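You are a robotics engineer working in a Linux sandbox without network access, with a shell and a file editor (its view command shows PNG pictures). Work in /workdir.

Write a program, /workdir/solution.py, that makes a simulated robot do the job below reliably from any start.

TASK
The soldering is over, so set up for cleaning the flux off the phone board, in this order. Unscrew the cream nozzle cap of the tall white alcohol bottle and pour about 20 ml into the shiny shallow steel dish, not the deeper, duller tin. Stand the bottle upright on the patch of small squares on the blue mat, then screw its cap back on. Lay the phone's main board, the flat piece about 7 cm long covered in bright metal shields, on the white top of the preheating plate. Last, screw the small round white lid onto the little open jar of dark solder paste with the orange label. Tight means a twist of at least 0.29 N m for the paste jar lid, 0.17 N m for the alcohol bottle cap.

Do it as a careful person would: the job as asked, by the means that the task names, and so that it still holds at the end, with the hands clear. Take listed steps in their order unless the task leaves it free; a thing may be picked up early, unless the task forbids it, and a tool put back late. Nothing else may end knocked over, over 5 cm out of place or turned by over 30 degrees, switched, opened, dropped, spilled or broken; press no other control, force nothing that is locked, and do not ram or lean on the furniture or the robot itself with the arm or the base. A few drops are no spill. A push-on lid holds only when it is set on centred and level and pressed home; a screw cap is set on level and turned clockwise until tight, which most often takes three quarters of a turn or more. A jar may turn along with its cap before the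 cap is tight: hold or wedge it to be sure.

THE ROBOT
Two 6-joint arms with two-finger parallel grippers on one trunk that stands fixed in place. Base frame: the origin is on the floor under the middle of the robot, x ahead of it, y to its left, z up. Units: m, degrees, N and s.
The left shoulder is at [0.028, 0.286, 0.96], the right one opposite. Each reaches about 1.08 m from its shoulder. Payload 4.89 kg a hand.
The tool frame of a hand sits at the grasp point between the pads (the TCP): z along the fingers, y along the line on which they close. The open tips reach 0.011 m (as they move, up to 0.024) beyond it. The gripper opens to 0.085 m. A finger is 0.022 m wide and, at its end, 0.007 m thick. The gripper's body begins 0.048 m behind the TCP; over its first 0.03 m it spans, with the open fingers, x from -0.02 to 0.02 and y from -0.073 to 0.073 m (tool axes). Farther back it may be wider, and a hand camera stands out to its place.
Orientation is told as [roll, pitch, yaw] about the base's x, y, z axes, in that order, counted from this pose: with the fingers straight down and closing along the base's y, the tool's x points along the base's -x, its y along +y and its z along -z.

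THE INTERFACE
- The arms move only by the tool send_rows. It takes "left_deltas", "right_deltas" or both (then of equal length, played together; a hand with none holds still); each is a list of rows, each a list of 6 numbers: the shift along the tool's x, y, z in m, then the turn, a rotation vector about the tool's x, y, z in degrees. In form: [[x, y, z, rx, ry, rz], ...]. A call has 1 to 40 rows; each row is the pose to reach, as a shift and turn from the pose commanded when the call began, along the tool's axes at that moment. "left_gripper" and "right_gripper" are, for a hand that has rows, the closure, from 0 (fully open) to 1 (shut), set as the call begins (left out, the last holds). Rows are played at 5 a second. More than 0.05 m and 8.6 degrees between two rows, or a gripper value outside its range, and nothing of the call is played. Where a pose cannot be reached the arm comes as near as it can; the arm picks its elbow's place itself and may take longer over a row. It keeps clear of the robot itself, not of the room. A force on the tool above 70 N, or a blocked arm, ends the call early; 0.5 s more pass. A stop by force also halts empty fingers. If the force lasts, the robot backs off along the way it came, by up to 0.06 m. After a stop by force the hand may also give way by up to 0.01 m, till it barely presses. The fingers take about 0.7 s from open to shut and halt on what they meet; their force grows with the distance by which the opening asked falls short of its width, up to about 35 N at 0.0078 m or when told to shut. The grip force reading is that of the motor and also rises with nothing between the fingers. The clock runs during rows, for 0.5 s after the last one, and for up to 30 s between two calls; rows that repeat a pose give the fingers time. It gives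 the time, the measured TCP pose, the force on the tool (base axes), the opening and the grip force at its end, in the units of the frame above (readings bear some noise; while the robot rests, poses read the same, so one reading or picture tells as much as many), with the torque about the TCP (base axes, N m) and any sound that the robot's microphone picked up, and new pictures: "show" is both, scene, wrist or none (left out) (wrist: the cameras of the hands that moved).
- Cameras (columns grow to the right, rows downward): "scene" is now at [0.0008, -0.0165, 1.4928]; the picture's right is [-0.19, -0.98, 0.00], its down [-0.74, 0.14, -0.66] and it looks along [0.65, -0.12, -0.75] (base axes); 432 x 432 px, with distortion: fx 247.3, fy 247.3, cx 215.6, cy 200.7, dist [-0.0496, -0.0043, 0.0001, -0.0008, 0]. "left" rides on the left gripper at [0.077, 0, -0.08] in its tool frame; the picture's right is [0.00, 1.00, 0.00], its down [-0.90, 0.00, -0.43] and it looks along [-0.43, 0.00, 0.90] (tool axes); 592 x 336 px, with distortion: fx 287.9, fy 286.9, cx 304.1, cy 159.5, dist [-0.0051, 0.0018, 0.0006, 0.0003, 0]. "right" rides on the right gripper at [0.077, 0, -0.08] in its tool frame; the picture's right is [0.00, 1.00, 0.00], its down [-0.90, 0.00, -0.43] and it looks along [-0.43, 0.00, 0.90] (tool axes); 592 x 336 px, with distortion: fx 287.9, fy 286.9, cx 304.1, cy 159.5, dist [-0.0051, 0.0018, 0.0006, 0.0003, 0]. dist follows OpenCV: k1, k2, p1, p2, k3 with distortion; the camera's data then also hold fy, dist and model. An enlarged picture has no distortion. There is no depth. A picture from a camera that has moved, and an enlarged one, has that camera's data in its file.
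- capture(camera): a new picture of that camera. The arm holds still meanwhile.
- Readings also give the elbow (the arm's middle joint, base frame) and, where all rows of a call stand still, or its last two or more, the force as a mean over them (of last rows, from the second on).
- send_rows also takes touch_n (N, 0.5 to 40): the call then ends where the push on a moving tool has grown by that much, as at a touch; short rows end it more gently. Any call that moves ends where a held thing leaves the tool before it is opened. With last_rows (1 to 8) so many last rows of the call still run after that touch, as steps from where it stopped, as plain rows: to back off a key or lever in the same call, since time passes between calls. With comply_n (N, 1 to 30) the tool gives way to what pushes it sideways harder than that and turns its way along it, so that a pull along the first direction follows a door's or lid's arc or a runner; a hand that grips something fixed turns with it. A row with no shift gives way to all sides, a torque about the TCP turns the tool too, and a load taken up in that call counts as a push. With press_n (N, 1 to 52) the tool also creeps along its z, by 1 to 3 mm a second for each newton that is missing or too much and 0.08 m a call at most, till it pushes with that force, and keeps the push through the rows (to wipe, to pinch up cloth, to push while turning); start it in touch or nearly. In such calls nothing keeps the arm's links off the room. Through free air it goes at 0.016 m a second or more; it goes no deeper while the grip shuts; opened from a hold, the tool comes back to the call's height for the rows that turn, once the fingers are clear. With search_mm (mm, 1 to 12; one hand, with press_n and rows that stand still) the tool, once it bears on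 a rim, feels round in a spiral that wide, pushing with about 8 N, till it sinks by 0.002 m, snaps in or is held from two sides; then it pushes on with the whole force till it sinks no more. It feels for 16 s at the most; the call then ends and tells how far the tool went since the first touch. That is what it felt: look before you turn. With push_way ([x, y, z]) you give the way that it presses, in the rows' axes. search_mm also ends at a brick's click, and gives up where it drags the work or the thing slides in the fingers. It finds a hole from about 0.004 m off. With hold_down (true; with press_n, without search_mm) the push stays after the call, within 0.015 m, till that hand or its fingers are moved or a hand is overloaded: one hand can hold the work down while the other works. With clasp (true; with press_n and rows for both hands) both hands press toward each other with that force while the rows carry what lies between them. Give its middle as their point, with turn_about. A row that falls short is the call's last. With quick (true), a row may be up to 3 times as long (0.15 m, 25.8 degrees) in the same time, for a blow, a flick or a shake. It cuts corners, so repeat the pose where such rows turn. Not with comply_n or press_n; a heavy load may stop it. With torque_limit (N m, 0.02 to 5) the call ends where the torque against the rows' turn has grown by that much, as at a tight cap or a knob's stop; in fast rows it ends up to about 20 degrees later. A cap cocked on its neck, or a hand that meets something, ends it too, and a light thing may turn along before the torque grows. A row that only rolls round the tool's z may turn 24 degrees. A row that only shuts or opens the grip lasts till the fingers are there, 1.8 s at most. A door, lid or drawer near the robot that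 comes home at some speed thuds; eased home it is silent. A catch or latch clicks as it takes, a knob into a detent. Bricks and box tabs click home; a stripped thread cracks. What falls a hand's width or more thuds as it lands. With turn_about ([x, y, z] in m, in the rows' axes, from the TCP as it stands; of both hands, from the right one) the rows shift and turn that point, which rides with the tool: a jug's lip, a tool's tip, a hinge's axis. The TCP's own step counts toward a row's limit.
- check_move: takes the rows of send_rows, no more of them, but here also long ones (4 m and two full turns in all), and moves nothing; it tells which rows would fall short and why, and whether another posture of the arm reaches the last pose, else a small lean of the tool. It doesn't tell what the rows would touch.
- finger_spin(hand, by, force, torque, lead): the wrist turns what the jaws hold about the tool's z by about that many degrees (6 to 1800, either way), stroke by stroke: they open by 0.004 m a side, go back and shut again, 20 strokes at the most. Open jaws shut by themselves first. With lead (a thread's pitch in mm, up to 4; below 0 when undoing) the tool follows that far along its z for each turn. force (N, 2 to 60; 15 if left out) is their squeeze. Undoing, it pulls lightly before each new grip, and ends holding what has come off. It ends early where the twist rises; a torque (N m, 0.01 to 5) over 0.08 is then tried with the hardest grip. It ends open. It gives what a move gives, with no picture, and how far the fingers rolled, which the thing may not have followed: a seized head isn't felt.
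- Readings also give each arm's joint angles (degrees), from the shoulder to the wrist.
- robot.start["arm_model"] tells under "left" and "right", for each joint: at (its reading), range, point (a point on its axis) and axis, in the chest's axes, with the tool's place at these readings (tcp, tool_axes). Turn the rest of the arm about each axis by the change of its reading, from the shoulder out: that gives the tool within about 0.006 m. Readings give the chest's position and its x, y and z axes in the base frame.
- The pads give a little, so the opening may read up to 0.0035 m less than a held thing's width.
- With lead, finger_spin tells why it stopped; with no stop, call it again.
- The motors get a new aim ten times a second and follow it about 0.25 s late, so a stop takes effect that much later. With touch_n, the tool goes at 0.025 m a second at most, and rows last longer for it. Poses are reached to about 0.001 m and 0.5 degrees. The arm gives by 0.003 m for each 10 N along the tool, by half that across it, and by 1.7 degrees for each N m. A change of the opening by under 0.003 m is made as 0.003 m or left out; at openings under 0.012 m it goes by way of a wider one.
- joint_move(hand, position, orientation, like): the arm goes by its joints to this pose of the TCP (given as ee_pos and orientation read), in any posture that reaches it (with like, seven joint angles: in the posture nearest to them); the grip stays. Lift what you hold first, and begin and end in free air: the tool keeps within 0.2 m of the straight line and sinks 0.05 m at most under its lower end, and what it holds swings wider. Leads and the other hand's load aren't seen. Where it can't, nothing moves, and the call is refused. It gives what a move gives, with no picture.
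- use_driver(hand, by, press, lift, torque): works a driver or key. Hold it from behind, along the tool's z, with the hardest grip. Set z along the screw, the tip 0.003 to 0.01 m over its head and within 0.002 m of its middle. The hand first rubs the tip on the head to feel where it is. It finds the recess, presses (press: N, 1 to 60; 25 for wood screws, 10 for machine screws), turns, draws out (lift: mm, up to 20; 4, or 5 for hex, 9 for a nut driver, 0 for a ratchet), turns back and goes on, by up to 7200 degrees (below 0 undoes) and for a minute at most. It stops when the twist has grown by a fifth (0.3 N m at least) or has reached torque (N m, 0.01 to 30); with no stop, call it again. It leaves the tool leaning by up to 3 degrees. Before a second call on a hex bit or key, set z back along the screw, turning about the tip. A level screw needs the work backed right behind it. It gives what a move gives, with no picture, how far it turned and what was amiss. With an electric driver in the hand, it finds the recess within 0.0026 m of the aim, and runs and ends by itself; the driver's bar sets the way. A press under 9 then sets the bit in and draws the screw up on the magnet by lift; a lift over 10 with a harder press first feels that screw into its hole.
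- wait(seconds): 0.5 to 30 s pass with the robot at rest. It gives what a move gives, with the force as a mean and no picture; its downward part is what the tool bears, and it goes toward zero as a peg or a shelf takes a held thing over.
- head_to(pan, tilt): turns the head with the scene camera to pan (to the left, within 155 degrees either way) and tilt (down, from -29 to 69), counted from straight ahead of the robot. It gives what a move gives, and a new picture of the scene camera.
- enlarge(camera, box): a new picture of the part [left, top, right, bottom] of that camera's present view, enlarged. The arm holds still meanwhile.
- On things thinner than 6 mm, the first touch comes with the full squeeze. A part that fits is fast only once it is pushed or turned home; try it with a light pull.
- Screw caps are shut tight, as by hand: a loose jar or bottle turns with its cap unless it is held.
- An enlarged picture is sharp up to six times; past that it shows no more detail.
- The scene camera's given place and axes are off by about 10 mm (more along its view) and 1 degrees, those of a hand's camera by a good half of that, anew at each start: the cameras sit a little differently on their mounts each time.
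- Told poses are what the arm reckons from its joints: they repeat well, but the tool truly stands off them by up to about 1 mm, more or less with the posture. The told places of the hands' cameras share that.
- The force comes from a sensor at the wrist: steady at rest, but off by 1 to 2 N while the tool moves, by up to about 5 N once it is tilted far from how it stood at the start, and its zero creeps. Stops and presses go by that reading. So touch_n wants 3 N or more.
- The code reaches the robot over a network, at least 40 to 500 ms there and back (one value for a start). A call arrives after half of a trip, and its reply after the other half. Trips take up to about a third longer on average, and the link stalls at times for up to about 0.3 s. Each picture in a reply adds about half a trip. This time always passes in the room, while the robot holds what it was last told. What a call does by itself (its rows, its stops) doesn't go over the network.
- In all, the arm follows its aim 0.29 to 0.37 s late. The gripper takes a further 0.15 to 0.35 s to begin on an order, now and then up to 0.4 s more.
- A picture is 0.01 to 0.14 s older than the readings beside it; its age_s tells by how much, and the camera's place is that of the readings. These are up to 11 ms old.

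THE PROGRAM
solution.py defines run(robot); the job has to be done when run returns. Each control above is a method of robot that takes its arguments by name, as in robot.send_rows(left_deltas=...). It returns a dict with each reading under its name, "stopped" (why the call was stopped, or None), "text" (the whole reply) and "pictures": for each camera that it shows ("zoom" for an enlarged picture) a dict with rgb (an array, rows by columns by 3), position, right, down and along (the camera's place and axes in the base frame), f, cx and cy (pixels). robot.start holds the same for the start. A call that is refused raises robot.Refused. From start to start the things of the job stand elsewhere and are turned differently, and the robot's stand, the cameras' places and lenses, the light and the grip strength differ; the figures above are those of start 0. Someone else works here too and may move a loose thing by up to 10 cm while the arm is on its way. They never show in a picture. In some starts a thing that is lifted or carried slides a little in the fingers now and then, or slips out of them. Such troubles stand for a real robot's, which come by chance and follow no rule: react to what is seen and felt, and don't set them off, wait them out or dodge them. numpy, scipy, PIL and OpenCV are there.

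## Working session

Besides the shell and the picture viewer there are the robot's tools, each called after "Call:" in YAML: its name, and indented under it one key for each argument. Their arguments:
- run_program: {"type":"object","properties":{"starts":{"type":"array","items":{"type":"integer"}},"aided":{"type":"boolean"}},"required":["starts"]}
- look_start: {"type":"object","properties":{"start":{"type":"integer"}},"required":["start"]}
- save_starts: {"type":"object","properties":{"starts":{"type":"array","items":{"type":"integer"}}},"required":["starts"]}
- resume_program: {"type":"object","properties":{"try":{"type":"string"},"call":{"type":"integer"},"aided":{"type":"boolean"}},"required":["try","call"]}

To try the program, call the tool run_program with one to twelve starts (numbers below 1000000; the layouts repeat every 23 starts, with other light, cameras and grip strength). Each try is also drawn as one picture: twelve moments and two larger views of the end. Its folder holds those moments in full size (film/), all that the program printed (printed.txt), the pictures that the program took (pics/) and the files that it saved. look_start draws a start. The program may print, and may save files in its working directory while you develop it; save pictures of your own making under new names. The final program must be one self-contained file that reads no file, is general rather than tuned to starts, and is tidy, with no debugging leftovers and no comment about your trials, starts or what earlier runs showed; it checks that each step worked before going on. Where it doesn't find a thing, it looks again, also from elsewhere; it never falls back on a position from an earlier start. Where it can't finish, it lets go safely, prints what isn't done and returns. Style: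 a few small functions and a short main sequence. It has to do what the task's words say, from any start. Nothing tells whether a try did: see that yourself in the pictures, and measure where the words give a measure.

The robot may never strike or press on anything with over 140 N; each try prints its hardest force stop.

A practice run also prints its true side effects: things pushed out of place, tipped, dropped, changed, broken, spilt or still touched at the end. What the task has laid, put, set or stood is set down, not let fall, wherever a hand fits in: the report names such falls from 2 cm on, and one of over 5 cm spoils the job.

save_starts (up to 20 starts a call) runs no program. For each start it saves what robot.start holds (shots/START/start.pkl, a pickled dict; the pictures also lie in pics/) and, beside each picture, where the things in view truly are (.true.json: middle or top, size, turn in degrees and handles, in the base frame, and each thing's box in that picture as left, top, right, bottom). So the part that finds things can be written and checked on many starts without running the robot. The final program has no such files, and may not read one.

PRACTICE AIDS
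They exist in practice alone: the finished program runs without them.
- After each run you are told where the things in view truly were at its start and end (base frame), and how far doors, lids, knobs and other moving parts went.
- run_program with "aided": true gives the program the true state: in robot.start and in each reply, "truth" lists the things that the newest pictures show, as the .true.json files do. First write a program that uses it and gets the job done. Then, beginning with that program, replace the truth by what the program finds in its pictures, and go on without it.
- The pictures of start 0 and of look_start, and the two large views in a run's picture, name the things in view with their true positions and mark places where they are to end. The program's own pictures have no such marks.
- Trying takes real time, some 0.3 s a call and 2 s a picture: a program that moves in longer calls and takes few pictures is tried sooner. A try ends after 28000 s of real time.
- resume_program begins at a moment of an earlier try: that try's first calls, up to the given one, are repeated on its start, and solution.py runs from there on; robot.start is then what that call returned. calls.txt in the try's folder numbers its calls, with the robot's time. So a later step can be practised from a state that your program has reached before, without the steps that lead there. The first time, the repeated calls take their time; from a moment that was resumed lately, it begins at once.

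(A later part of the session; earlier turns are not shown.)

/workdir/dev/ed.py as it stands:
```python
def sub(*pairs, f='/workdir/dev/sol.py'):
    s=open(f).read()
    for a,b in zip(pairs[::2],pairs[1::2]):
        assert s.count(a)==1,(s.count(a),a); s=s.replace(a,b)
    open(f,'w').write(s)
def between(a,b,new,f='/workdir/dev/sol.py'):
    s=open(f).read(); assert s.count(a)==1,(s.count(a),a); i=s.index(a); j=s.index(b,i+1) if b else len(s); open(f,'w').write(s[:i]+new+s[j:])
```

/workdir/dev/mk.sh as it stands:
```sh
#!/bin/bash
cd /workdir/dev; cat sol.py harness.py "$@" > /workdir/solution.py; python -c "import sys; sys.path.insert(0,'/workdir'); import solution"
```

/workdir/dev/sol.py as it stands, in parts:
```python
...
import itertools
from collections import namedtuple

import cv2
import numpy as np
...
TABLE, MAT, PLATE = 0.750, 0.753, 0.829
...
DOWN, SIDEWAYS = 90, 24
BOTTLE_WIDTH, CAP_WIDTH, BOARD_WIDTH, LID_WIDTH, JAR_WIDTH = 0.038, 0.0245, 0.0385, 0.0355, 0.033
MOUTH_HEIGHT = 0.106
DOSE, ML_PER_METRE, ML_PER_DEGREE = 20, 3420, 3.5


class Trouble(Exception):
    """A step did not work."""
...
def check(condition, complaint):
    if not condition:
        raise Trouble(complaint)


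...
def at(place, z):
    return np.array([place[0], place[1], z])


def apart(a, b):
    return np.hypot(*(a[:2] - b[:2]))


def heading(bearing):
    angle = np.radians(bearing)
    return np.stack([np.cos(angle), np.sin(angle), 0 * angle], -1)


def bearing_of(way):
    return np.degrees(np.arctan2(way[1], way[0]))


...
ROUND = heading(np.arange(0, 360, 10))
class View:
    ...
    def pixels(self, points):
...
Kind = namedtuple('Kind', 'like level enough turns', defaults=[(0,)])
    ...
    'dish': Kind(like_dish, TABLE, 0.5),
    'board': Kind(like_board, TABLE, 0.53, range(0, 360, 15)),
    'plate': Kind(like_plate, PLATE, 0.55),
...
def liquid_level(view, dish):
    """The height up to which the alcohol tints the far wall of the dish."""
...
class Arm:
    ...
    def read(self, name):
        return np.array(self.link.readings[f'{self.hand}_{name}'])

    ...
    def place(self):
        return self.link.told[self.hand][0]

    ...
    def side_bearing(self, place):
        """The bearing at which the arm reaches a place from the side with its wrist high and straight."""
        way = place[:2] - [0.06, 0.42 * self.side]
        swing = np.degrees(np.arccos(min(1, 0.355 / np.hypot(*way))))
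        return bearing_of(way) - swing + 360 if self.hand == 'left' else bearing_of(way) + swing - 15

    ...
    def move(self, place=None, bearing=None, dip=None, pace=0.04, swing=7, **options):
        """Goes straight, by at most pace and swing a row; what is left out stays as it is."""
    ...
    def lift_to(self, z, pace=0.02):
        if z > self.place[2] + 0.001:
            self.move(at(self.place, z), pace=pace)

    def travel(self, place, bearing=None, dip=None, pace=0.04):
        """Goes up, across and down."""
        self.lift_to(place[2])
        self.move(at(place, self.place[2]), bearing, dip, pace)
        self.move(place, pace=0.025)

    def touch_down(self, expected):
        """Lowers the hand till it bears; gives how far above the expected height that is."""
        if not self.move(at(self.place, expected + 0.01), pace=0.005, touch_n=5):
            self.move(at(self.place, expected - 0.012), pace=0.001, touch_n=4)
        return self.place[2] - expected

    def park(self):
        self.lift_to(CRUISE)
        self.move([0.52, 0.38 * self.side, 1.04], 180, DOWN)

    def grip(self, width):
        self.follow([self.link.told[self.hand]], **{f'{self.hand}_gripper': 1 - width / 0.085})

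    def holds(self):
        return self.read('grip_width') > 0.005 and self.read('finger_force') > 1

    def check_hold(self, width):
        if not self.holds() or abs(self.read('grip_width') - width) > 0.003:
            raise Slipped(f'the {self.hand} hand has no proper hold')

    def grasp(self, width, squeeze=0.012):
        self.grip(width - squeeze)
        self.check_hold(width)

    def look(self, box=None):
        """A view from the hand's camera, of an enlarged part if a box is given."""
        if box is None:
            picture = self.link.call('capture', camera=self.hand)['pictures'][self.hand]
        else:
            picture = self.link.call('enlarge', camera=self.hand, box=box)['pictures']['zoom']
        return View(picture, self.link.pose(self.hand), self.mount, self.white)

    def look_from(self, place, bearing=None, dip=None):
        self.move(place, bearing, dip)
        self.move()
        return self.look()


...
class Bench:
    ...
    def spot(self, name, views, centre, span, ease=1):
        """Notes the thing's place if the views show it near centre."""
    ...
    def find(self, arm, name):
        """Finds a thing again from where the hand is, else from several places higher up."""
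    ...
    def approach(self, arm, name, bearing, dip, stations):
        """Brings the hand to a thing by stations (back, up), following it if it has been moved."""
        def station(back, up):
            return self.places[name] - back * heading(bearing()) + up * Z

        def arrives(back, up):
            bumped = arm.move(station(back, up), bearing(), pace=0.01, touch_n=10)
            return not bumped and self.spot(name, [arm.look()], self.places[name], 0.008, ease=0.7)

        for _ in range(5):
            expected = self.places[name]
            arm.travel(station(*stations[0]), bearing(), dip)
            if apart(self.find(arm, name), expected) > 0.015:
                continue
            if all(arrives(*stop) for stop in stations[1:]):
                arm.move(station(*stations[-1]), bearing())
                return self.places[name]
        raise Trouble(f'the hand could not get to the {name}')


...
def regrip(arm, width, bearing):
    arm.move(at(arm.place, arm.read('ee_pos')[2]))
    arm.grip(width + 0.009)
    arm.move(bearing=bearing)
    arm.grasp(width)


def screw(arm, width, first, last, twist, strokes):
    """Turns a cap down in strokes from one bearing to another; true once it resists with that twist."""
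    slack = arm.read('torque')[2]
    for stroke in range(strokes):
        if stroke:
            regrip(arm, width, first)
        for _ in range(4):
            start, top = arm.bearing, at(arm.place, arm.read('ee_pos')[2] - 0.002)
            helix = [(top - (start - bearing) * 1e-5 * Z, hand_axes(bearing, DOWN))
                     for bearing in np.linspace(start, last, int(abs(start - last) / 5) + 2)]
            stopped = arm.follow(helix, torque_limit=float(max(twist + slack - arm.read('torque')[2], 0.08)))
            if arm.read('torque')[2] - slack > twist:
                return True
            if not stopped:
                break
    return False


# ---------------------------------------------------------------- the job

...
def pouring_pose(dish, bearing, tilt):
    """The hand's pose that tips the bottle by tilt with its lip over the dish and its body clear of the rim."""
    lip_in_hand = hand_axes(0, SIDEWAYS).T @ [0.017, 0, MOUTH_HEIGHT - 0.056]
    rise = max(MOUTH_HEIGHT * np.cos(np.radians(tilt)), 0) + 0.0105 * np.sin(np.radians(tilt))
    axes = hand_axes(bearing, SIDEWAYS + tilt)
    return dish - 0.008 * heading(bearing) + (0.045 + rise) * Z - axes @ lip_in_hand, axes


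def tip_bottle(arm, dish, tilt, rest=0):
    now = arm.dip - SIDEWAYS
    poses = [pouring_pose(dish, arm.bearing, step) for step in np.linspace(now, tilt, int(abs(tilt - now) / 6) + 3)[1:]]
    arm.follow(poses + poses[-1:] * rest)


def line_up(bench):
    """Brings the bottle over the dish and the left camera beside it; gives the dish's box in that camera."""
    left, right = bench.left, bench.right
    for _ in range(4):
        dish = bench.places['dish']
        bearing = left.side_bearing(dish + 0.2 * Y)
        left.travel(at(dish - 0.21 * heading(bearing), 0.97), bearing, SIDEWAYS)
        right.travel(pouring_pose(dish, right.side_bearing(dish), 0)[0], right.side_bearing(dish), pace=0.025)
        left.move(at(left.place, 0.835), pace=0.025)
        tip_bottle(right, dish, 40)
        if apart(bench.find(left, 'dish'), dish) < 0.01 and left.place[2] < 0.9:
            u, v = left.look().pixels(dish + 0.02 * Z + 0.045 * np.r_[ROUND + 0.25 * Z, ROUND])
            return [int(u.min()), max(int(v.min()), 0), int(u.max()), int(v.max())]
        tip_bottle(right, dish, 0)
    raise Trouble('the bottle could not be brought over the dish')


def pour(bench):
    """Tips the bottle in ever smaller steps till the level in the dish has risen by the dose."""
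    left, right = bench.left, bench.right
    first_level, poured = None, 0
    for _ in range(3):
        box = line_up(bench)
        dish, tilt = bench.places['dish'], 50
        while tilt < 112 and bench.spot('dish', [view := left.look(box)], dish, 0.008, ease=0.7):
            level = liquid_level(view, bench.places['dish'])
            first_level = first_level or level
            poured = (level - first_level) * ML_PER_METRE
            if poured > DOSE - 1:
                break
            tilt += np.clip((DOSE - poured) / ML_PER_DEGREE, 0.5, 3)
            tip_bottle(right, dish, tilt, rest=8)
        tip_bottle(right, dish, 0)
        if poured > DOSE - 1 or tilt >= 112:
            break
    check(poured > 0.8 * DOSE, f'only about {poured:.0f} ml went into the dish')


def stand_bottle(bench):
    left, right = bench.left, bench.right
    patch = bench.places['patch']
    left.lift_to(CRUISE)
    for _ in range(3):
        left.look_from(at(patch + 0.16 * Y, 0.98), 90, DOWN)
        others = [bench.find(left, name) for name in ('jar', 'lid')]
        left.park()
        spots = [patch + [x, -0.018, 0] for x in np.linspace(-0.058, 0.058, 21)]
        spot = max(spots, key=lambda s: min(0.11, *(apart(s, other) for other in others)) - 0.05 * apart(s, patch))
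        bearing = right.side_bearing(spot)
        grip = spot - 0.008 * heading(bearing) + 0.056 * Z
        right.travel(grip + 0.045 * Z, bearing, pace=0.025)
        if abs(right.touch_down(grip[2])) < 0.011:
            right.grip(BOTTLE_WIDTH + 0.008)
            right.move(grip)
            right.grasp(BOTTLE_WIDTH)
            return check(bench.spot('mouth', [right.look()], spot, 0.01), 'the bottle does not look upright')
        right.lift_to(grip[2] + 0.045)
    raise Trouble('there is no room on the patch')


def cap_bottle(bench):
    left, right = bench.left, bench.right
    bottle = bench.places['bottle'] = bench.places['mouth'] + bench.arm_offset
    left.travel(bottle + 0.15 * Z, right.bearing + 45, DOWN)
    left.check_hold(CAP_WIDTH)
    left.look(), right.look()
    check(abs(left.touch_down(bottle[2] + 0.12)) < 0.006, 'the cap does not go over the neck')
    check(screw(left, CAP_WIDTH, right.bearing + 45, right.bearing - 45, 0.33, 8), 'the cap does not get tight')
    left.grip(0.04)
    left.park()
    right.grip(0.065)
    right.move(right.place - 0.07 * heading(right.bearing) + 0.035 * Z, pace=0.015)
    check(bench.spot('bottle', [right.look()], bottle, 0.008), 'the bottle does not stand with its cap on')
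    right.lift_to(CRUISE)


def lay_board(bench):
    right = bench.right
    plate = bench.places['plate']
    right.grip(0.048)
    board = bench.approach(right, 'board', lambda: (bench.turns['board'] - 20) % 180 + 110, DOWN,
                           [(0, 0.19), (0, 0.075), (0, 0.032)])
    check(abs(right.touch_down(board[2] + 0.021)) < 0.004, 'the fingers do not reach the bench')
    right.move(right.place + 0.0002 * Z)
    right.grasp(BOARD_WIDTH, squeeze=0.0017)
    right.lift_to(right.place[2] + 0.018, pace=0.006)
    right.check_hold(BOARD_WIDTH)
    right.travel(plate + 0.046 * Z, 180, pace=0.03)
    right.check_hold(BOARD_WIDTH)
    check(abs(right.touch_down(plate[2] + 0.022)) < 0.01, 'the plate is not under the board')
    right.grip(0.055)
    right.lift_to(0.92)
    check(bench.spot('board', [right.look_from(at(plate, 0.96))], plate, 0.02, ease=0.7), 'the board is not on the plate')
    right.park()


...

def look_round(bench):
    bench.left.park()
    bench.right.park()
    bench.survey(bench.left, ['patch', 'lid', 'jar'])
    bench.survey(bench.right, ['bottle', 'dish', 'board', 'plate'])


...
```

```bash
cd /workdir/dev && python - <<'E'
from ed import *
sub('''def apart(a, b):
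    return np.hypot(*(a[:2] - b[:2]))
''','''def apart(a, b):
    """The level distance between two places, or from the nearest of several places to one."""
    return np.linalg.norm((a - b)[..., :2], axis=-1).min()
''')
sub('''            expected = self.places[name]
            arm.travel(station(*stations[0]), bearing(), dip)
''','''            expected, first = self.places[name], station(*stations[0])
            if apart(np.linspace(arm.place, first), self.places['bottle']) < 0.085:
                arm.lift_to(0.92)
            arm.travel(first, bearing(), dip)
''')
between("def screw(","# ---------------------------------------------------------------- the job",'''def screw(arm, width, first, last, twist, strokes):
    """Turns a cap down, in strokes from one bearing to another, up to a twist; gives the most that was felt."""
    slack, felt = arm.read('torque')[2], 0
    for stroke in range(strokes):
        if stroke:
            regrip(arm, width, first)
        while arm.bearing > last + 1 and felt < twist:
            step = 15 if felt < 0.08 else 5
            arm.move(at(arm.place, arm.read('ee_pos')[2] - 0.002), max(arm.bearing - step, last), swing=5)
            felt = max(felt, arm.read('torque')[2] - slack)
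        if felt >= twist:
            break
    return felt


''')
between("def line_up","def stand_bottle",'''def line_up(bench):
    """Brings the bottle over the dish and the left camera beside it; gives the dish and its box in that camera."""
    left, right = bench.left, bench.right
    for _ in range(4):
        dish = bench.places['dish']
        bearing = left.side_bearing(dish + 0.2 * Y)
        left.travel(at(dish - 0.21 * heading(bearing), 0.97), bearing, SIDEWAYS)
        right.travel(pouring_pose(dish, right.side_bearing(dish), 0)[0], right.side_bearing(dish), pace=0.025)
        left.move(at(left.place, 0.835), pace=0.025)
        tip_bottle(right, dish, 40)
        seen = bench.find(left, 'dish')
        if apart(seen, dish) < 0.02 and left.place[2] < 0.9:
            u, v = left.look().pixels(seen + 0.02 * Z + 0.045 * np.r_[ROUND + 0.25 * Z, ROUND])
            return dish, [int(u.min()), max(int(v.min()), 0), int(u.max()), int(v.max())]
        tip_bottle(right, dish, 0)
    raise Trouble('the bottle could not be brought over the dish')


def pour(bench):
    """Tips the bottle in ever smaller steps till the level in the dish has risen by the dose."""
    left, right = bench.left, bench.right
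    first_level, poured = None, 0
    for _ in range(3):
        (dish, box), tilt = line_up(bench), 50
        while tilt < 112 and bench.spot('dish', [view := left.look(box)], bench.places['dish'], 0.008, ease=0.7):
            level = liquid_level(view, bench.places['dish'])
            first_level = first_level or level
            poured = (level - first_level) * ML_PER_METRE
            if poured > DOSE - 1.5:
                break
            tilt += np.clip((DOSE - poured) / ML_PER_DEGREE, 0.5, 3)
            tip_bottle(right, dish, tilt, rest=10)
        tip_bottle(right, dish, 0)
        liquid_level(left.look(box), bench.places['dish'])  # DEBUG
        if poured > DOSE - 1.5 or tilt >= 112:
            break
    check(poured > 0.8 * DOSE, f'only about {poured:.0f} ml went into the dish')


''')
sub("patch + 0.16 * Y, 0.98","patch + 0.05 * Y, 0.98",
"others = [bench.find(left, name) for name in ('jar', 'lid')]","others = np.array([bench.find(left, 'jar'), bench.find(left, 'lid'), bench.places['board']])",
"min(0.11, *(apart(s, other) for other in others))","min(0.11, apart(others, s))",
"    left.look(), right.look()\n","    left.look(), right.look()  # DEBUG\n",
"check(screw(left, CAP_WIDTH, right.bearing + 45, right.bearing - 45, 0.33, 8), 'the cap does not get tight')",
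"twist = screw(left, CAP_WIDTH, right.bearing + 45, right.bearing - 45, 1.6 * CAP_TWIST, 7)\n    check(twist > 1.15 * CAP_TWIST, 'the cap does not get tight')",
"MOUTH_HEIGHT = 0.106\n","MOUTH_HEIGHT = 0.106\nCAP_TWIST, LID_TWIST = 0.17, 0.29\n")
between("def lay_board","def look_round",'''def free_lane(bench):
    """Where the board can be slid sideways to, and on to the front edge from, well clear of the dish."""
    board, patch = bench.places['board'], bench.places['patch']

    def merit(corner):
        way = np.r_[np.linspace(board, corner), np.linspace(corner, corner - 0.3 * X)]
        return min(apart(way, bench.places['dish']), 0.08) - 0.01 * apart(corner, board)

    return max((np.array([board[0], patch[1] - y, TABLE]) for y in np.arange(0.12, 0.34, 0.005)), key=merit)


def feel_edge(bench):
    """How far ahead the front edge of the bench is, felt with the fingers."""
    right = bench.right
    right.travel(np.array([bench.places['patch'][0] - 0.18, free_lane(bench)[1], TABLE + 0.012]), 180, DOWN)
    check(right.move(right.place + 0.035 * X, pace=0.002, touch_n=4), 'the edge of the bench is not to be felt')
    edge = right.place[0] + 0.011
    right.move(right.place - 0.01 * X)
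    return edge


def slide_board(bench, edge):
    """Slides the board, too thin to be lifted off the bench, till its wide end stands out over the edge."""
    right = bench.right
    for _ in range(7):
        right.grip(0.048)
        board = bench.approach(right, 'board', lambda: (bench.turns['board'] - 60) % 180 + 150, DOWN,
                               [(0, 0.11), (0, 0.06), (0, 0.032)])
        bearing = right.bearing + (240 - bench.turns['board']) % 360 - 150
        if abs(board[0] - edge - 0.013) < 0.003 and abs(bearing - right.bearing) < 6:
            return board
        corner = free_lane(bench)
        if abs(right.touch_down(board[2] + 0.021)) < 0.004:
            with suppress(Slipped):
                right.move(right.place + 0.001 * Z)
                right.grip(BOARD_WIDTH - 0.001)
                right.move(bearing=min(bearing, 335), swing=5)
                for goal in [corner, [edge + 0.013, corner[1]]] * int(bearing < 335):
                    right.move(at(goal, right.place[2]), pace=0.008)
            bench.places['board'] = at(right.place, TABLE)
    raise Trouble('the board does not slide to the edge')


def lay_board(bench):
    right, plate = bench.right, bench.places['plate']
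    right.grip(0.048)
    edge = feel_edge(bench)
    board = slide_board(bench, edge)
    right.travel(np.array([edge - 0.0135, board[1], TABLE + 0.014]), 180)
    right.grasp(BOARD_WIDTH, squeeze=0.006)
    right.lift_to(TABLE + 0.033, pace=0.007)
    right.move(right.place + [0.02, 0, 0.025], pace=0.015)
    right.check_hold(BOARD_WIDTH)
    right.look()  # DEBUG
    right.travel(plate + [-0.027, 0, 0.05], dip=82, pace=0.03)
    right.check_hold(BOARD_WIDTH)
    right.look()  # DEBUG
    check(abs(right.touch_down(plate[2] + 0.024)) < 0.01, 'the plate is not under the board')
    right.grip(0.055)
    right.lift_to(0.92)
    check(bench.spot('board', [right.look_from(at(plate, 0.95), dip=DOWN)], plate, 0.02, ease=0.7),
          'the board is not on the plate')
    right.park()


def start_lid(bench):
    """Sets the lid on the jar and turns it till its thread holds."""
    left = bench.left

    def away(name):
        return np.clip((bearing_of(bench.places[name] - bench.places['bottle']) + 30) % 360 - 30, 30, 270)

    left.grip(0.048)
    bench.approach(left, 'lid', lambda: away('lid'), DOWN, [(0, 0.19), (0, 0.07), (0, 0.0242)])
    left.grasp(LID_WIDTH, squeeze=0.003)
    jar = bench.approach(left, 'jar', lambda: away('jar') + 22, DOWN, [(0.035, 0.072), (0.02, 0.07)])
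    left.check_hold(LID_WIDTH)
    left.move(at(jar, left.place[2]), pace=0.01)
    check(abs(left.touch_down(jar[2] + 0.051)) < 0.006, 'the lid does not go onto the jar')
    left.grasp(LID_WIDTH)
    screw(left, LID_WIDTH, left.bearing, left.bearing - 45, LID_TWIST, 3)


def tighten_lid(bench, place):
    """Holds the jar, which hangs from its lid at place, and turns the lid tight."""
    left, right = bench.left, bench.right
    bearing = right.side_bearing(place)
    left.move(bearing=bearing + 40)
    right.grip(0.055)
    right.travel(at(place - 0.08 * heading(bearing), 0.825), bearing, 22)
    right.look()  # DEBUG
    right.move(place - 0.011 * heading(bearing) - 0.043 * Z, pace=0.012)
    right.grasp(JAR_WIDTH)
    twist = screw(left, LID_WIDTH, bearing + 40, bearing - 40, 1.4 * LID_TWIST, 7)
    check(twist > 1.15 * LID_TWIST, 'the lid does not get tight')
    regrip(left, LID_WIDTH, bearing + 40)
    right.grip(0.055)
    right.move(at(place - 0.08 * heading(bearing), 0.83), pace=0.015)
    right.look()  # DEBUG
    right.park()


def close_jar(bench):
    left = bench.left
    start_lid(bench)
    jar, rest, turn = bench.places['jar'], left.read('ee_pos'), left.bearing
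    across = heading(bench.right.side_bearing(jar) + 90)
    gap = (jar - bench.places['bottle']) @ across
    left.lift_to(rest[2] + 0.04, pace=0.008)
    left.move(left.place + across * np.sign(gap) * max(0.11 - abs(gap), 0), pace=0.02)
    tighten_lid(bench, left.place)
    left.move(bearing=turn)
    left.move(at(rest, left.place[2]), pace=0.02)
    check(abs(left.touch_down(rest[2])) < 0.008, 'the jar does not come down on the mat')
    left.grip(0.05)
    bench.spot('lid', [left.look_from(left.place + 0.06 * Z)], jar + 0.026 * Z, 0.01)  # DEBUG
    left.park()


''')
sub("from collections import namedtuple\n","from collections import namedtuple\nfrom contextlib import suppress\n",
"'board': Kind(like_board, TABLE, 0.53,","'board': Kind(like_board, TABLE, 0.5,")
E
./mk.sh
```

```text
(no output)
```

Call:
run_program:
  starts: [2,3,8,9,14,15,18,21]
  aided: true

```text
start 2: the program ran to its end; ended at 671 s after 329 calls; force stops 0; side effects: none; picture: runs/024_start2/film.png
truly, at the start (base frame, m): alcohol bottle middle [0.453, -0.032, 0.803], turned 75.0 degrees; steel dipping dish middle [0.646, -0.078, 0.764], turned 130.0 degrees; mat screw grid top [0.549, 0.124, 0.753], turned -90.0 degrees; phone main board middle [0.575, 0.013, 0.751], turned 175.0 degrees; preheating plate top top [0.805, -0.11, 0.829], turned -90.0 degrees; solder paste jar middle [0.459, 0.108, 0.768], turned 164.0 degrees; preheating plate switch middle [0.717, -0.19, 0.775], turned to -0.0 degrees (shut 0.0, open 44.0); scrap tin middle [0.655, -0.21, 0.768], turned -90.0 degrees; plate temperature dial middle [0.72, -0.134, 0.779], turned to 0.0 degrees (shut 0.0, open 270.0); scrap shield middle [0.643, -0.203, 0.755], turned -120.0 degrees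; scrap shield middle [0.655, -0.224, 0.755], turned 0.0 degrees; scrap shield middle [0.667, -0.203, 0.755], turned 120.0 degrees; preheating plate middle [0.804, -0.11, 0.789], turned -90.0 degrees; alcohol bottle cap middle [0.453, -0.032, 0.865], turned 75.0 degrees; flux syringe middle [0.512, 0.328, 0.762], turned 118.0 degrees; flux syringe cap middle [0.479, 0.31, 0.762], turned 118.0 degrees
truly, at the end (base frame, m): alcohol bottle middle [0.61, 0.105, 0.806], turned 88.0 degrees; steel dipping dish middle [0.646, -0.078, 0.764], turned 130.0 degrees; mat screw grid top [0.549, 0.124, 0.753], turned -90.0 degrees; phone main board middle [0.806, -0.113, 0.83], turned 90.0 degrees; preheating plate top top [0.805, -0.11, 0.829], turned -90.0 degrees; solder paste jar middle [0.457, 0.105, 0.768], turned 128.0 degrees; flux syringe middle [0.512, 0.328, 0.762], turned 118.0 degrees; grey screwdriver middle [0.479, 0.343, 0.761], turned 125.0 degrees; crumpled tissue middle [0.55, 0.44, 0.76]; toothbrush middle [0.475, 0.417, 0.758], turned 129.0 degrees; flex cable middle [0.583, 0.339, 0.755], turned -90.0 degrees; earpiece speaker middle [0.504, 0.298, 0.754], turned -89.0 degrees; phone battery middle [0.567, 0.27, 0.76], turned -91.0 degrees; opened phone middle [0.579, 0.268, 0.757], turned -91.0 degrees; vibration motor middle [0.631, 0.307, 0.754], turned -90.0 degrees; plastic pry pick middle [0.495, 0.25, 0.753], turned -90.0 degrees
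truly, parts that move: preheating plate switch turns from 0 (shut) to 44 (open) degrees: -0 at the start, -0 to -0 on the way, -0 at the end; plate temperature dial turns from 0 (shut) to 270 (open) degrees: 0 at the start, 0 to 0 on the way, 0 at the end; tweezers arm turns from 0 (shut) to 3 (open) degrees: -0 at the start, -0 to -0 on the way, -0 at the end; focus knob turns from -300 (shut) to 300 (open) degrees: -0.2 at the start, -0.2 to -0.2 on the way, -0.2 at the end

start 3: the program ran to its end; ended at 261 s after 151 calls; force stops 0; side effects: alcohol bottle is still touched; alcohol bottle/cap is still touched; picture: runs/024_start3/film.png
truly, at the start (base frame, m): alcohol bottle middle [0.635, -0.011, 0.803], turned 0.0 degrees; steel dipping dish middle [0.629, 0.08, 0.764], turned -127.0 degrees; mat screw grid top [0.549, 0.174, 0.753], turned -90.0 degrees; phone main board middle [0.475, -0.062, 0.751], turned 124.0 degrees; preheating plate top top [0.805, -0.06, 0.829], turned -90.0 degrees; solder paste jar middle [0.425, 0.165, 0.769], turned 52.0 degrees; phone battery middle [0.567, 0.32, 0.76], turned -91.0 degrees; opened phone middle [0.579, 0.318, 0.757], turned -91.0 degrees; flex cable middle [0.583, 0.389, 0.755], turned -90.0 degrees; flux syringe middle [0.512, 0.378, 0.762], turned 118.0 degrees; vibration motor middle [0.631, 0.357, 0.754], turned -90.0 degrees; marker pen cap middle [0.653, 0.322, 0.757], turned -1.0 degrees; coin motor middle [0.616, 0.405, 0.754], turned -90.0 degrees; proximity sensor middle [0.634, 0.387, 0.754], turned -90.0 degrees; charging board middle [0.577, 0.414, 0.754], turned -90.0 degrees; earpiece speaker middle [0.504, 0.348, 0.754], turned -89.0 degrees
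truly, at the end (base frame, m): alcohol bottle middle [0.597, 0.158, 0.806], turned 16.0 degrees; steel dipping dish middle [0.629, 0.08, 0.764], turned -127.0 degrees; mat screw grid top [0.549, 0.174, 0.753], turned -90.0 degrees; phone main board middle [0.475, -0.062, 0.751], turned 124.0 degrees; preheating plate top top [0.805, -0.06, 0.829], turned -90.0 degrees; solder paste jar middle [0.425, 0.165, 0.769], turned 52.0 degrees; alcohol bottle cap middle [0.595, 0.157, 0.879], turned -74.0 degrees; paste jar lid middle [0.52, 0.24, 0.757], turned -90.0 degrees; marker pen middle [0.653, 0.272, 0.757], turned -1.0 degrees; opened phone middle [0.579, 0.318, 0.757], turned -91.0 degrees; phone battery middle [0.567, 0.32, 0.76], turned -91.0 degrees; iron stand middle [0.735, 0.265, 0.772], turned -90.0 degrees; purple screwdriver middle [0.671, 0.303, 0.757], turned 2.0 degrees; tweezers arm middle [0.677, 0.311, 0.757], turned to -0.0 degrees (shut 0.0, open 3.0); tweezers middle [0.677, 0.318, 0.754], turned -177.0 degrees; marker pen cap middle [0.653, 0.322, 0.757], turned -1.0 degrees
truly, parts that move: plate temperature dial turns from 0 (shut) to 270 (open) degrees: 0 at the start, 0 to 0 on the way, 0 at the end; preheating plate switch turns from 0 (shut) to 44 (open) degrees: -0 at the start, -0 to -0 on the way, -0 at the end; tweezers arm turns from 0 (shut) to 3 (open) degrees: -0 at the start, -0 to -0 on the way, -0 at the end
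EXC Trouble('the cap does not go over the neck') ['cap_bottle:616', 'check:35']

start 8: the program ran to its end; ended at 512 s after 329 calls; force stops 0; side effects: none; picture: runs/024_start8/film.png
truly, at the start (base frame, m): alcohol bottle middle [0.465, -0.048, 0.803], turned 159.0 degrees; steel dipping dish middle [0.548, -0.143, 0.764], turned -130.0 degrees; mat screw grid top [0.549, 0.174, 0.753], turned -90.0 degrees; phone main board middle [0.426, -0.119, 0.751], turned 132.0 degrees; preheating plate top top [0.805, -0.06, 0.829], turned -90.0 degrees; solder paste jar middle [0.44, 0.156, 0.768], turned 5.0 degrees; paste jar lid middle [0.52, 0.24, 0.757], turned -90.0 degrees; scrap tin middle [0.655, -0.16, 0.768], turned -90.0 degrees; preheating plate switch middle [0.717, -0.14, 0.775], turned to -0.0 degrees (shut 0.0, open 44.0); scrap shield middle [0.655, -0.174, 0.755], turned 0.0 degrees; scrap shield middle [0.643, -0.153, 0.755], turned -120.0 degrees; scrap shield middle [0.667, -0.153, 0.755], turned 120.0 degrees; phone battery middle [0.567, 0.32, 0.76], turned -91.0 degrees; alcohol bottle cap middle [0.465, -0.048, 0.865], turned 159.0 degrees; marker pen middle [0.653, 0.272, 0.757], turned -1.0 degrees; opened phone middle [0.579, 0.318, 0.757], turned -91.0 degrees
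truly, at the end (base frame, m): alcohol bottle middle [0.595, 0.157, 0.806], turned 172.0 degrees; steel dipping dish middle [0.548, -0.143, 0.764], turned -130.0 degrees; mat screw grid top [0.549, 0.174, 0.753], turned -90.0 degrees; phone main board middle [0.796, -0.06, 0.83], turned 91.0 degrees; preheating plate top top [0.805, -0.06, 0.829], turned -90.0 degrees; solder paste jar middle [0.44, 0.155, 0.768], turned -33.0 degrees; flux syringe middle [0.512, 0.378, 0.762], turned 118.0 degrees; flux syringe cap middle [0.479, 0.36, 0.762], turned 118.0 degrees; grey screwdriver middle [0.479, 0.393, 0.761], turned 125.0 degrees; earpiece speaker middle [0.504, 0.348, 0.754], turned -89.0 degrees; phone battery middle [0.567, 0.32, 0.76], turned -91.0 degrees; flex cable middle [0.583, 0.389, 0.755], turned -90.0 degrees; alcohol bottle cap middle [0.595, 0.157, 0.868], turned -95.0 degrees; charging board middle [0.577, 0.414, 0.754], turned -90.0 degrees; steel spatula middle [0.558, 0.457, 0.755], turned 128.0 degrees; opened phone middle [0.579, 0.318, 0.757], turned -91.0 degrees
truly, parts that move: preheating plate switch turns from 0 (shut) to 44 (open) degrees: -0 at the start, -0 to -0 on the way, -0 at the end; plate temperature dial turns from 0 (shut) to 270 (open) degrees: 0 at the start, 0 to 0 on the way, 0 at the end; tweezers arm turns from 0 (shut) to 3 (open) degrees: -0 at the start, -0 to -0 on the way, -0 at the end

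start 9: the program ran to its end; ended at 664 s after 355 calls; force stops 0; side effects: none; picture: runs/024_start9/film.png
truly, at the start (base frame, m): alcohol bottle middle [0.538, 0.07, 0.803], turned -177.0 degrees; steel dipping dish middle [0.565, -0.062, 0.764], turned 170.0 degrees; mat screw grid top [0.549, 0.174, 0.753], turned -90.0 degrees; phone main board middle [0.47, -0.06, 0.751], turned -44.0 degrees; preheating plate top top [0.805, -0.06, 0.829], turned -90.0 degrees; solder paste jar middle [0.455, 0.146, 0.768], turned 55.0 degrees; alcohol bottle cap middle [0.538, 0.07, 0.865], turned -177.0 degrees; scrap tin middle [0.655, -0.16, 0.768], turned -90.0 degrees; scrap shield middle [0.655, -0.174, 0.755], turned 0.0 degrees; scrap shield middle [0.643, -0.153, 0.755], turned -120.0 degrees; scrap shield middle [0.667, -0.153, 0.755], turned 120.0 degrees; preheating plate switch middle [0.717, -0.14, 0.775], turned to -0.0 degrees (shut 0.0, open 44.0); phone battery middle [0.567, 0.32, 0.76], turned -91.0 degrees; opened phone middle [0.579, 0.318, 0.757], turned -91.0 degrees; marker pen middle [0.653, 0.272, 0.757], turned -1.0 degrees; paste jar lid middle [0.52, 0.24, 0.757], turned -90.0 degrees
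truly, at the end (base frame, m): alcohol bottle middle [0.589, 0.155, 0.806], turned -169.0 degrees; steel dipping dish middle [0.565, -0.062, 0.764], turned 170.0 degrees; mat screw grid top [0.549, 0.174, 0.753], turned -90.0 degrees; phone main board middle [0.797, -0.06, 0.83], turned 91.0 degrees; preheating plate top top [0.805, -0.06, 0.829], turned -90.0 degrees; solder paste jar middle [0.454, 0.146, 0.768], turned -3.0 degrees; flux syringe middle [0.512, 0.378, 0.762], turned 118.0 degrees; grey screwdriver middle [0.479, 0.393, 0.761], turned 125.0 degrees; earpiece speaker middle [0.504, 0.348, 0.754], turned -89.0 degrees; phone battery middle [0.567, 0.32, 0.76], turned -91.0 degrees; flex cable middle [0.583, 0.389, 0.755], turned -90.0 degrees; alcohol bottle cap middle [0.589, 0.155, 0.868], turned -72.0 degrees; opened phone middle [0.579, 0.318, 0.757], turned -91.0 degrees; plastic pry pick middle [0.495, 0.3, 0.753], turned -90.0 degrees; toothbrush middle [0.475, 0.467, 0.758], turned 129.0 degrees; crumpled tissue middle [0.55, 0.49, 0.76]
truly, parts that move: preheating plate switch turns from 0 (shut) to 44 (open) degrees: -0 at the start, -0 to -0 on the way, -0 at the end; plate temperature dial turns from 0 (shut) to 270 (open) degrees: 0 at the start, 0 to 0 on the way, 0 at the end; tweezers arm turns from 0 (shut) to 3 (open) degrees: -0 at the start, -0 to -0 on the way, -0 at the end

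start 14: the program ran to its end; ended at 60 s after 44 calls; force stops 0; side effects: none; picture: runs/024_start14/film.png
truly, at the start (base frame, m): alcohol bottle middle [0.382, -0.08, 0.803], turned 175.0 degrees; steel dipping dish middle [0.499, -0.215, 0.764], turned 19.0 degrees; mat screw grid top [0.499, 0.124, 0.753], turned -90.0 degrees; phone main board middle [0.491, -0.118, 0.751], turned -42.0 degrees; preheating plate top top [0.755, -0.11, 0.829], turned -90.0 degrees; solder paste jar middle [0.555, 0.186, 0.768], turned 95.0 degrees; scrap tin middle [0.605, -0.21, 0.768], turned -90.0 degrees; scrap shield middle [0.605, -0.224, 0.755], turned 0.0 degrees; scrap shield middle [0.593, -0.203, 0.755], turned -120.0 degrees; scrap shield middle [0.617, -0.203, 0.755], turned 120.0 degrees; preheating plate switch middle [0.667, -0.19, 0.775], turned to -0.0 degrees (shut 0.0, open 44.0); alcohol bottle cap middle [0.382, -0.08, 0.865], turned 175.0 degrees; plate temperature dial middle [0.67, -0.134, 0.779], turned to 0.0 degrees (shut 0.0, open 270.0); tweezers arm middle [0.627, 0.261, 0.757], turned to -0.0 degrees (shut 0.0, open 3.0); marker pen cap middle [0.603, 0.272, 0.757], turned -1.0 degrees; purple screwdriver middle [0.621, 0.253, 0.757], turned 2.0 degrees
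truly, at the end (base frame, m): alcohol bottle middle [0.382, -0.08, 0.803], turned 175.0 degrees; steel dipping dish middle [0.499, -0.215, 0.764], turned 19.0 degrees; mat screw grid top [0.499, 0.124, 0.753], turned -90.0 degrees; phone main board middle [0.491, -0.118, 0.751], turned -42.0 degrees; preheating plate top top [0.755, -0.11, 0.829], turned -90.0 degrees; solder paste jar middle [0.555, 0.186, 0.768], turned 95.0 degrees; alcohol bottle cap middle [0.382, -0.08, 0.865], turned 175.0 degrees; dark sim tray middle [0.552, 0.385, 0.756], turned -90.0 degrees; charging board middle [0.527, 0.364, 0.754], turned -90.0 degrees; steel spatula middle [0.508, 0.407, 0.755], turned 128.0 degrees; crumpled tissue middle [0.5, 0.44, 0.76]; flux syringe middle [0.462, 0.328, 0.762], turned 118.0 degrees; flex cable middle [0.533, 0.339, 0.755], turned -90.0 degrees; solder mask vial cap middle [0.622, 0.368, 0.759], turned 1.0 degrees; toothbrush middle [0.425, 0.417, 0.758], turned 129.0 degrees; shield plate middle [0.607, 0.403, 0.754], turned -90.0 degrees
truly, parts that move: preheating plate switch turns from 0 (shut) to 44 (open) degrees: -0 at the start, -0 to -0 on the way, -0 at the end; plate temperature dial turns from 0 (shut) to 270 (open) degrees: 0 at the start, 0 to 0 on the way, 0 at the end; tweezers arm turns from 0 (shut) to 3 (open) degrees: -0 at the start, -0 to -0 on the way, -0 at the end
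EXC Trouble('the right arm fell short') ['open_bottle:524', 'approach:471', 'travel:368', 'move:358', '<genexpr>:358', 'follow:349', 'play:305', 'check:35']

start 15: the program ran to its end; ended at 280 s after 163 calls; force stops 0; side effects: alcohol dish was pushed out of place; alcohol bottle is still touched; alcohol bottle/cap is still touched; picture: runs/024_start15/film.png
truly, at the start (base frame, m): alcohol bottle middle [0.578, -0.015, 0.803], turned -161.0 degrees; steel dipping dish middle [0.663, -0.046, 0.764], turned 110.0 degrees; mat screw grid top [0.549, 0.174, 0.753], turned -90.0 degrees; phone main board middle [0.435, 0.076, 0.751], turned -170.0 degrees; preheating plate top top [0.805, -0.06, 0.829], turned -90.0 degrees; solder paste jar middle [0.542, 0.167, 0.768], turned 31.0 degrees; alcohol bottle cap middle [0.578, -0.015, 0.865], turned -161.0 degrees; scrap tin middle [0.655, -0.16, 0.768], turned -90.0 degrees; scrap shield middle [0.643, -0.153, 0.755], turned -120.0 degrees; preheating plate switch middle [0.717, -0.14, 0.775], turned to -0.0 degrees (shut 0.0, open 44.0); scrap shield middle [0.655, -0.174, 0.755], turned 0.0 degrees; scrap shield middle [0.667, -0.153, 0.755], turned 120.0 degrees; plate temperature dial middle [0.72, -0.084, 0.779], turned to 0.0 degrees (shut 0.0, open 270.0); preheating plate middle [0.804, -0.06, 0.789], turned -90.0 degrees; marker pen middle [0.653, 0.272, 0.757], turned -1.0 degrees; marker pen cap middle [0.653, 0.322, 0.757], turned -1.0 degrees
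truly, at the end (base frame, m): alcohol bottle middle [0.606, 0.154, 0.833], turned -140.0 degrees; steel dipping dish middle [0.666, -0.062, 0.764], turned -169.0 degrees; mat screw grid top [0.549, 0.174, 0.753], turned -90.0 degrees; phone main board middle [0.435, 0.076, 0.751], turned -170.0 degrees; preheating plate top top [0.805, -0.06, 0.829], turned -90.0 degrees; solder paste jar middle [0.542, 0.167, 0.768], turned 31.0 degrees; alcohol bottle cap middle [0.52, 0.38, 1.038], turned -104.0 degrees; paste jar lid middle [0.52, 0.24, 0.757], turned -90.0 degrees; marker pen middle [0.653, 0.272, 0.757], turned -1.0 degrees; iron stand middle [0.735, 0.265, 0.772], turned -90.0 degrees; opened phone middle [0.579, 0.318, 0.757], turned -91.0 degrees; preheating plate cord middle [0.781, 0.106, 0.766]; phone battery middle [0.567, 0.32, 0.76], turned -91.0 degrees; tweezers arm middle [0.677, 0.311, 0.757], turned to -0.0 degrees (shut 0.0, open 3.0); purple screwdriver middle [0.671, 0.303, 0.757], turned 2.0 degrees; tweezers middle [0.677, 0.318, 0.754], turned -177.0 degrees
truly, parts that move: preheating plate switch turns from 0 (shut) to 44 (open) degrees: -0 at the start, -0 to -0 on the way, -0 at the end; plate temperature dial turns from 0 (shut) to 270 (open) degrees: 0 at the start, 0 to 0.2 on the way, 0.2 at the end; tweezers arm turns from 0 (shut) to 3 (open) degrees: -0 at the start, -0 to -0 on the way, -0 at the end
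EXC Trouble('there is no room on the patch') ['stand_bottle:607']

start 18: the program ran to its end; ended at 70 s after 44 calls; force stops 0; side effects: none; picture: runs/024_start18/film.png
truly, at the start (base frame, m): alcohol bottle middle [0.405, -0.159, 0.803], turned -44.0 degrees; steel dipping dish middle [0.568, -0.058, 0.764], turned 68.0 degrees; mat screw grid top [0.499, 0.124, 0.753], turned -90.0 degrees; phone main board middle [0.476, -0.023, 0.751], turned 20.0 degrees; preheating plate top top [0.755, -0.11, 0.829], turned -90.0 degrees; solder paste jar middle [0.543, 0.184, 0.768], turned -131.0 degrees; scrap tin middle [0.605, -0.21, 0.768], turned -90.0 degrees; preheating plate switch middle [0.667, -0.19, 0.775], turned to -0.0 degrees (shut 0.0, open 44.0); scrap shield middle [0.605, -0.224, 0.755], turned 0.0 degrees; paste jar lid middle [0.47, 0.19, 0.757], turned -90.0 degrees; scrap shield middle [0.617, -0.203, 0.755], turned 120.0 degrees; scrap shield middle [0.593, -0.203, 0.755], turned -120.0 degrees; marker pen middle [0.603, 0.222, 0.757], turned -1.0 degrees; alcohol bottle cap middle [0.405, -0.159, 0.865], turned -44.0 degrees; phone battery middle [0.517, 0.27, 0.76], turned -91.0 degrees; opened phone middle [0.529, 0.268, 0.757], turned -91.0 degrees
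truly, at the end (base frame, m): alcohol bottle middle [0.405, -0.159, 0.803], turned -44.0 degrees; steel dipping dish middle [0.568, -0.058, 0.764], turned 68.0 degrees; mat screw grid top [0.499, 0.124, 0.753], turned -90.0 degrees; phone main board middle [0.476, -0.023, 0.751], turned 20.0 degrees; preheating plate top top [0.755, -0.11, 0.829], turned -90.0 degrees; solder paste jar middle [0.543, 0.184, 0.768], turned -131.0 degrees; alcohol bottle cap middle [0.405, -0.159, 0.865], turned -44.0 degrees; dark sim tray middle [0.552, 0.385, 0.756], turned -90.0 degrees; steel spatula middle [0.508, 0.407, 0.755], turned 128.0 degrees; charging board middle [0.527, 0.364, 0.754], turned -90.0 degrees; crumpled tissue middle [0.5, 0.44, 0.76]; flux syringe middle [0.462, 0.328, 0.762], turned 118.0 degrees; flex cable middle [0.533, 0.339, 0.755], turned -90.0 degrees; toothbrush middle [0.425, 0.417, 0.758], turned 129.0 degrees; shield plate middle [0.607, 0.403, 0.754], turned -90.0 degrees; solder mask vial middle [0.622, 0.358, 0.759], turned 1.0 degrees
truly, parts that move: preheating plate switch turns from 0 (shut) to 44 (open) degrees: -0 at the start, -0 to -0 on the way, -0 at the end; tweezers arm turns from 0 (shut) to 3 (open) degrees: -0 at the start, -0 to -0 on the way, -0 at the end; plate temperature dial turns from 0 (shut) to 270 (open) degrees: 0 at the start, 0 to 0 on the way, 0 at the end
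EXC Trouble('the right arm fell short') ['open_bottle:524', 'approach:471', 'travel:368', 'move:358', '<genexpr>:358', 'follow:349', 'play:305', 'check:35']

start 21: the program ran to its end; ended at 258 s after 156 calls; force stops 0; side effects: alcohol bottle is still touched; alcohol bottle/cap is still touched; picture: runs/024_start21/film.png
truly, at the start (base frame, m): alcohol bottle middle [0.519, -0.133, 0.803], turned -39.0 degrees; steel dipping dish middle [0.68, 0.01, 0.764], turned -10.0 degrees; mat screw grid top [0.599, 0.174, 0.753], turned -90.0 degrees; phone main board middle [0.585, -0.137, 0.751], turned 166.0 degrees; preheating plate top top [0.855, -0.06, 0.829], turned -90.0 degrees; solder paste jar middle [0.654, 0.229, 0.768], turned -141.0 degrees; alcohol bottle cap middle [0.519, -0.133, 0.865], turned -39.0 degrees; plastic pry pick middle [0.545, 0.3, 0.753], turned -90.0 degrees; flux syringe cap middle [0.529, 0.36, 0.762], turned 118.0 degrees; stencil case middle [0.512, 0.3, 0.754], turned -90.0 degrees; paste jar lid middle [0.57, 0.24, 0.757], turned -90.0 degrees; earpiece speaker middle [0.554, 0.348, 0.754], turned -89.0 degrees; grey screwdriver middle [0.528, 0.393, 0.761], turned 125.0 degrees; flux syringe middle [0.562, 0.378, 0.762], turned 118.0 degrees; phone battery middle [0.617, 0.32, 0.76], turned -91.0 degrees; opened phone middle [0.629, 0.318, 0.757], turned -91.0 degrees
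truly, at the end (base frame, m): alcohol bottle middle [0.607, 0.157, 0.806], turned -7.0 degrees; steel dipping dish middle [0.68, 0.01, 0.764], turned -10.0 degrees; mat screw grid top [0.599, 0.174, 0.753], turned -90.0 degrees; phone main board middle [0.585, -0.137, 0.751], turned 166.0 degrees; preheating plate top top [0.855, -0.06, 0.829], turned -90.0 degrees; solder paste jar middle [0.654, 0.229, 0.768], turned -141.0 degrees; alcohol bottle cap middle [0.604, 0.156, 0.879], turned -13.0 degrees; paste jar lid middle [0.57, 0.24, 0.757], turned -90.0 degrees; marker pen middle [0.703, 0.272, 0.757], turned -1.0 degrees; plastic pry pick middle [0.545, 0.3, 0.753], turned -90.0 degrees; opened phone middle [0.629, 0.318, 0.757], turned -91.0 degrees; phone battery middle [0.617, 0.32, 0.76], turned -91.0 degrees; stencil case middle [0.512, 0.3, 0.754], turned -90.0 degrees; marker pen cap middle [0.703, 0.322, 0.757], turned -1.0 degrees; purple screwdriver middle [0.721, 0.303, 0.757], turned 2.0 degrees; tweezers arm middle [0.727, 0.311, 0.757], turned to -0.0 degrees (shut 0.0, open 3.0)
truly, parts that move: plate temperature dial turns from 0 (shut) to 270 (open) degrees: 0 at the start, 0 to 0 on the way, 0 at the end; preheating plate switch turns from 0 (shut) to 44 (open) degrees: -0 at the start, -0 to -0 on the way, -0 at the end; tweezers arm turns from 0 (shut) to 3 (open) degrees: -0 at the start, -0 to -0 on the way, -0 at the end
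EXC Trouble('the cap does not go over the neck') ['cap_bottle:616', 'check:35']
```

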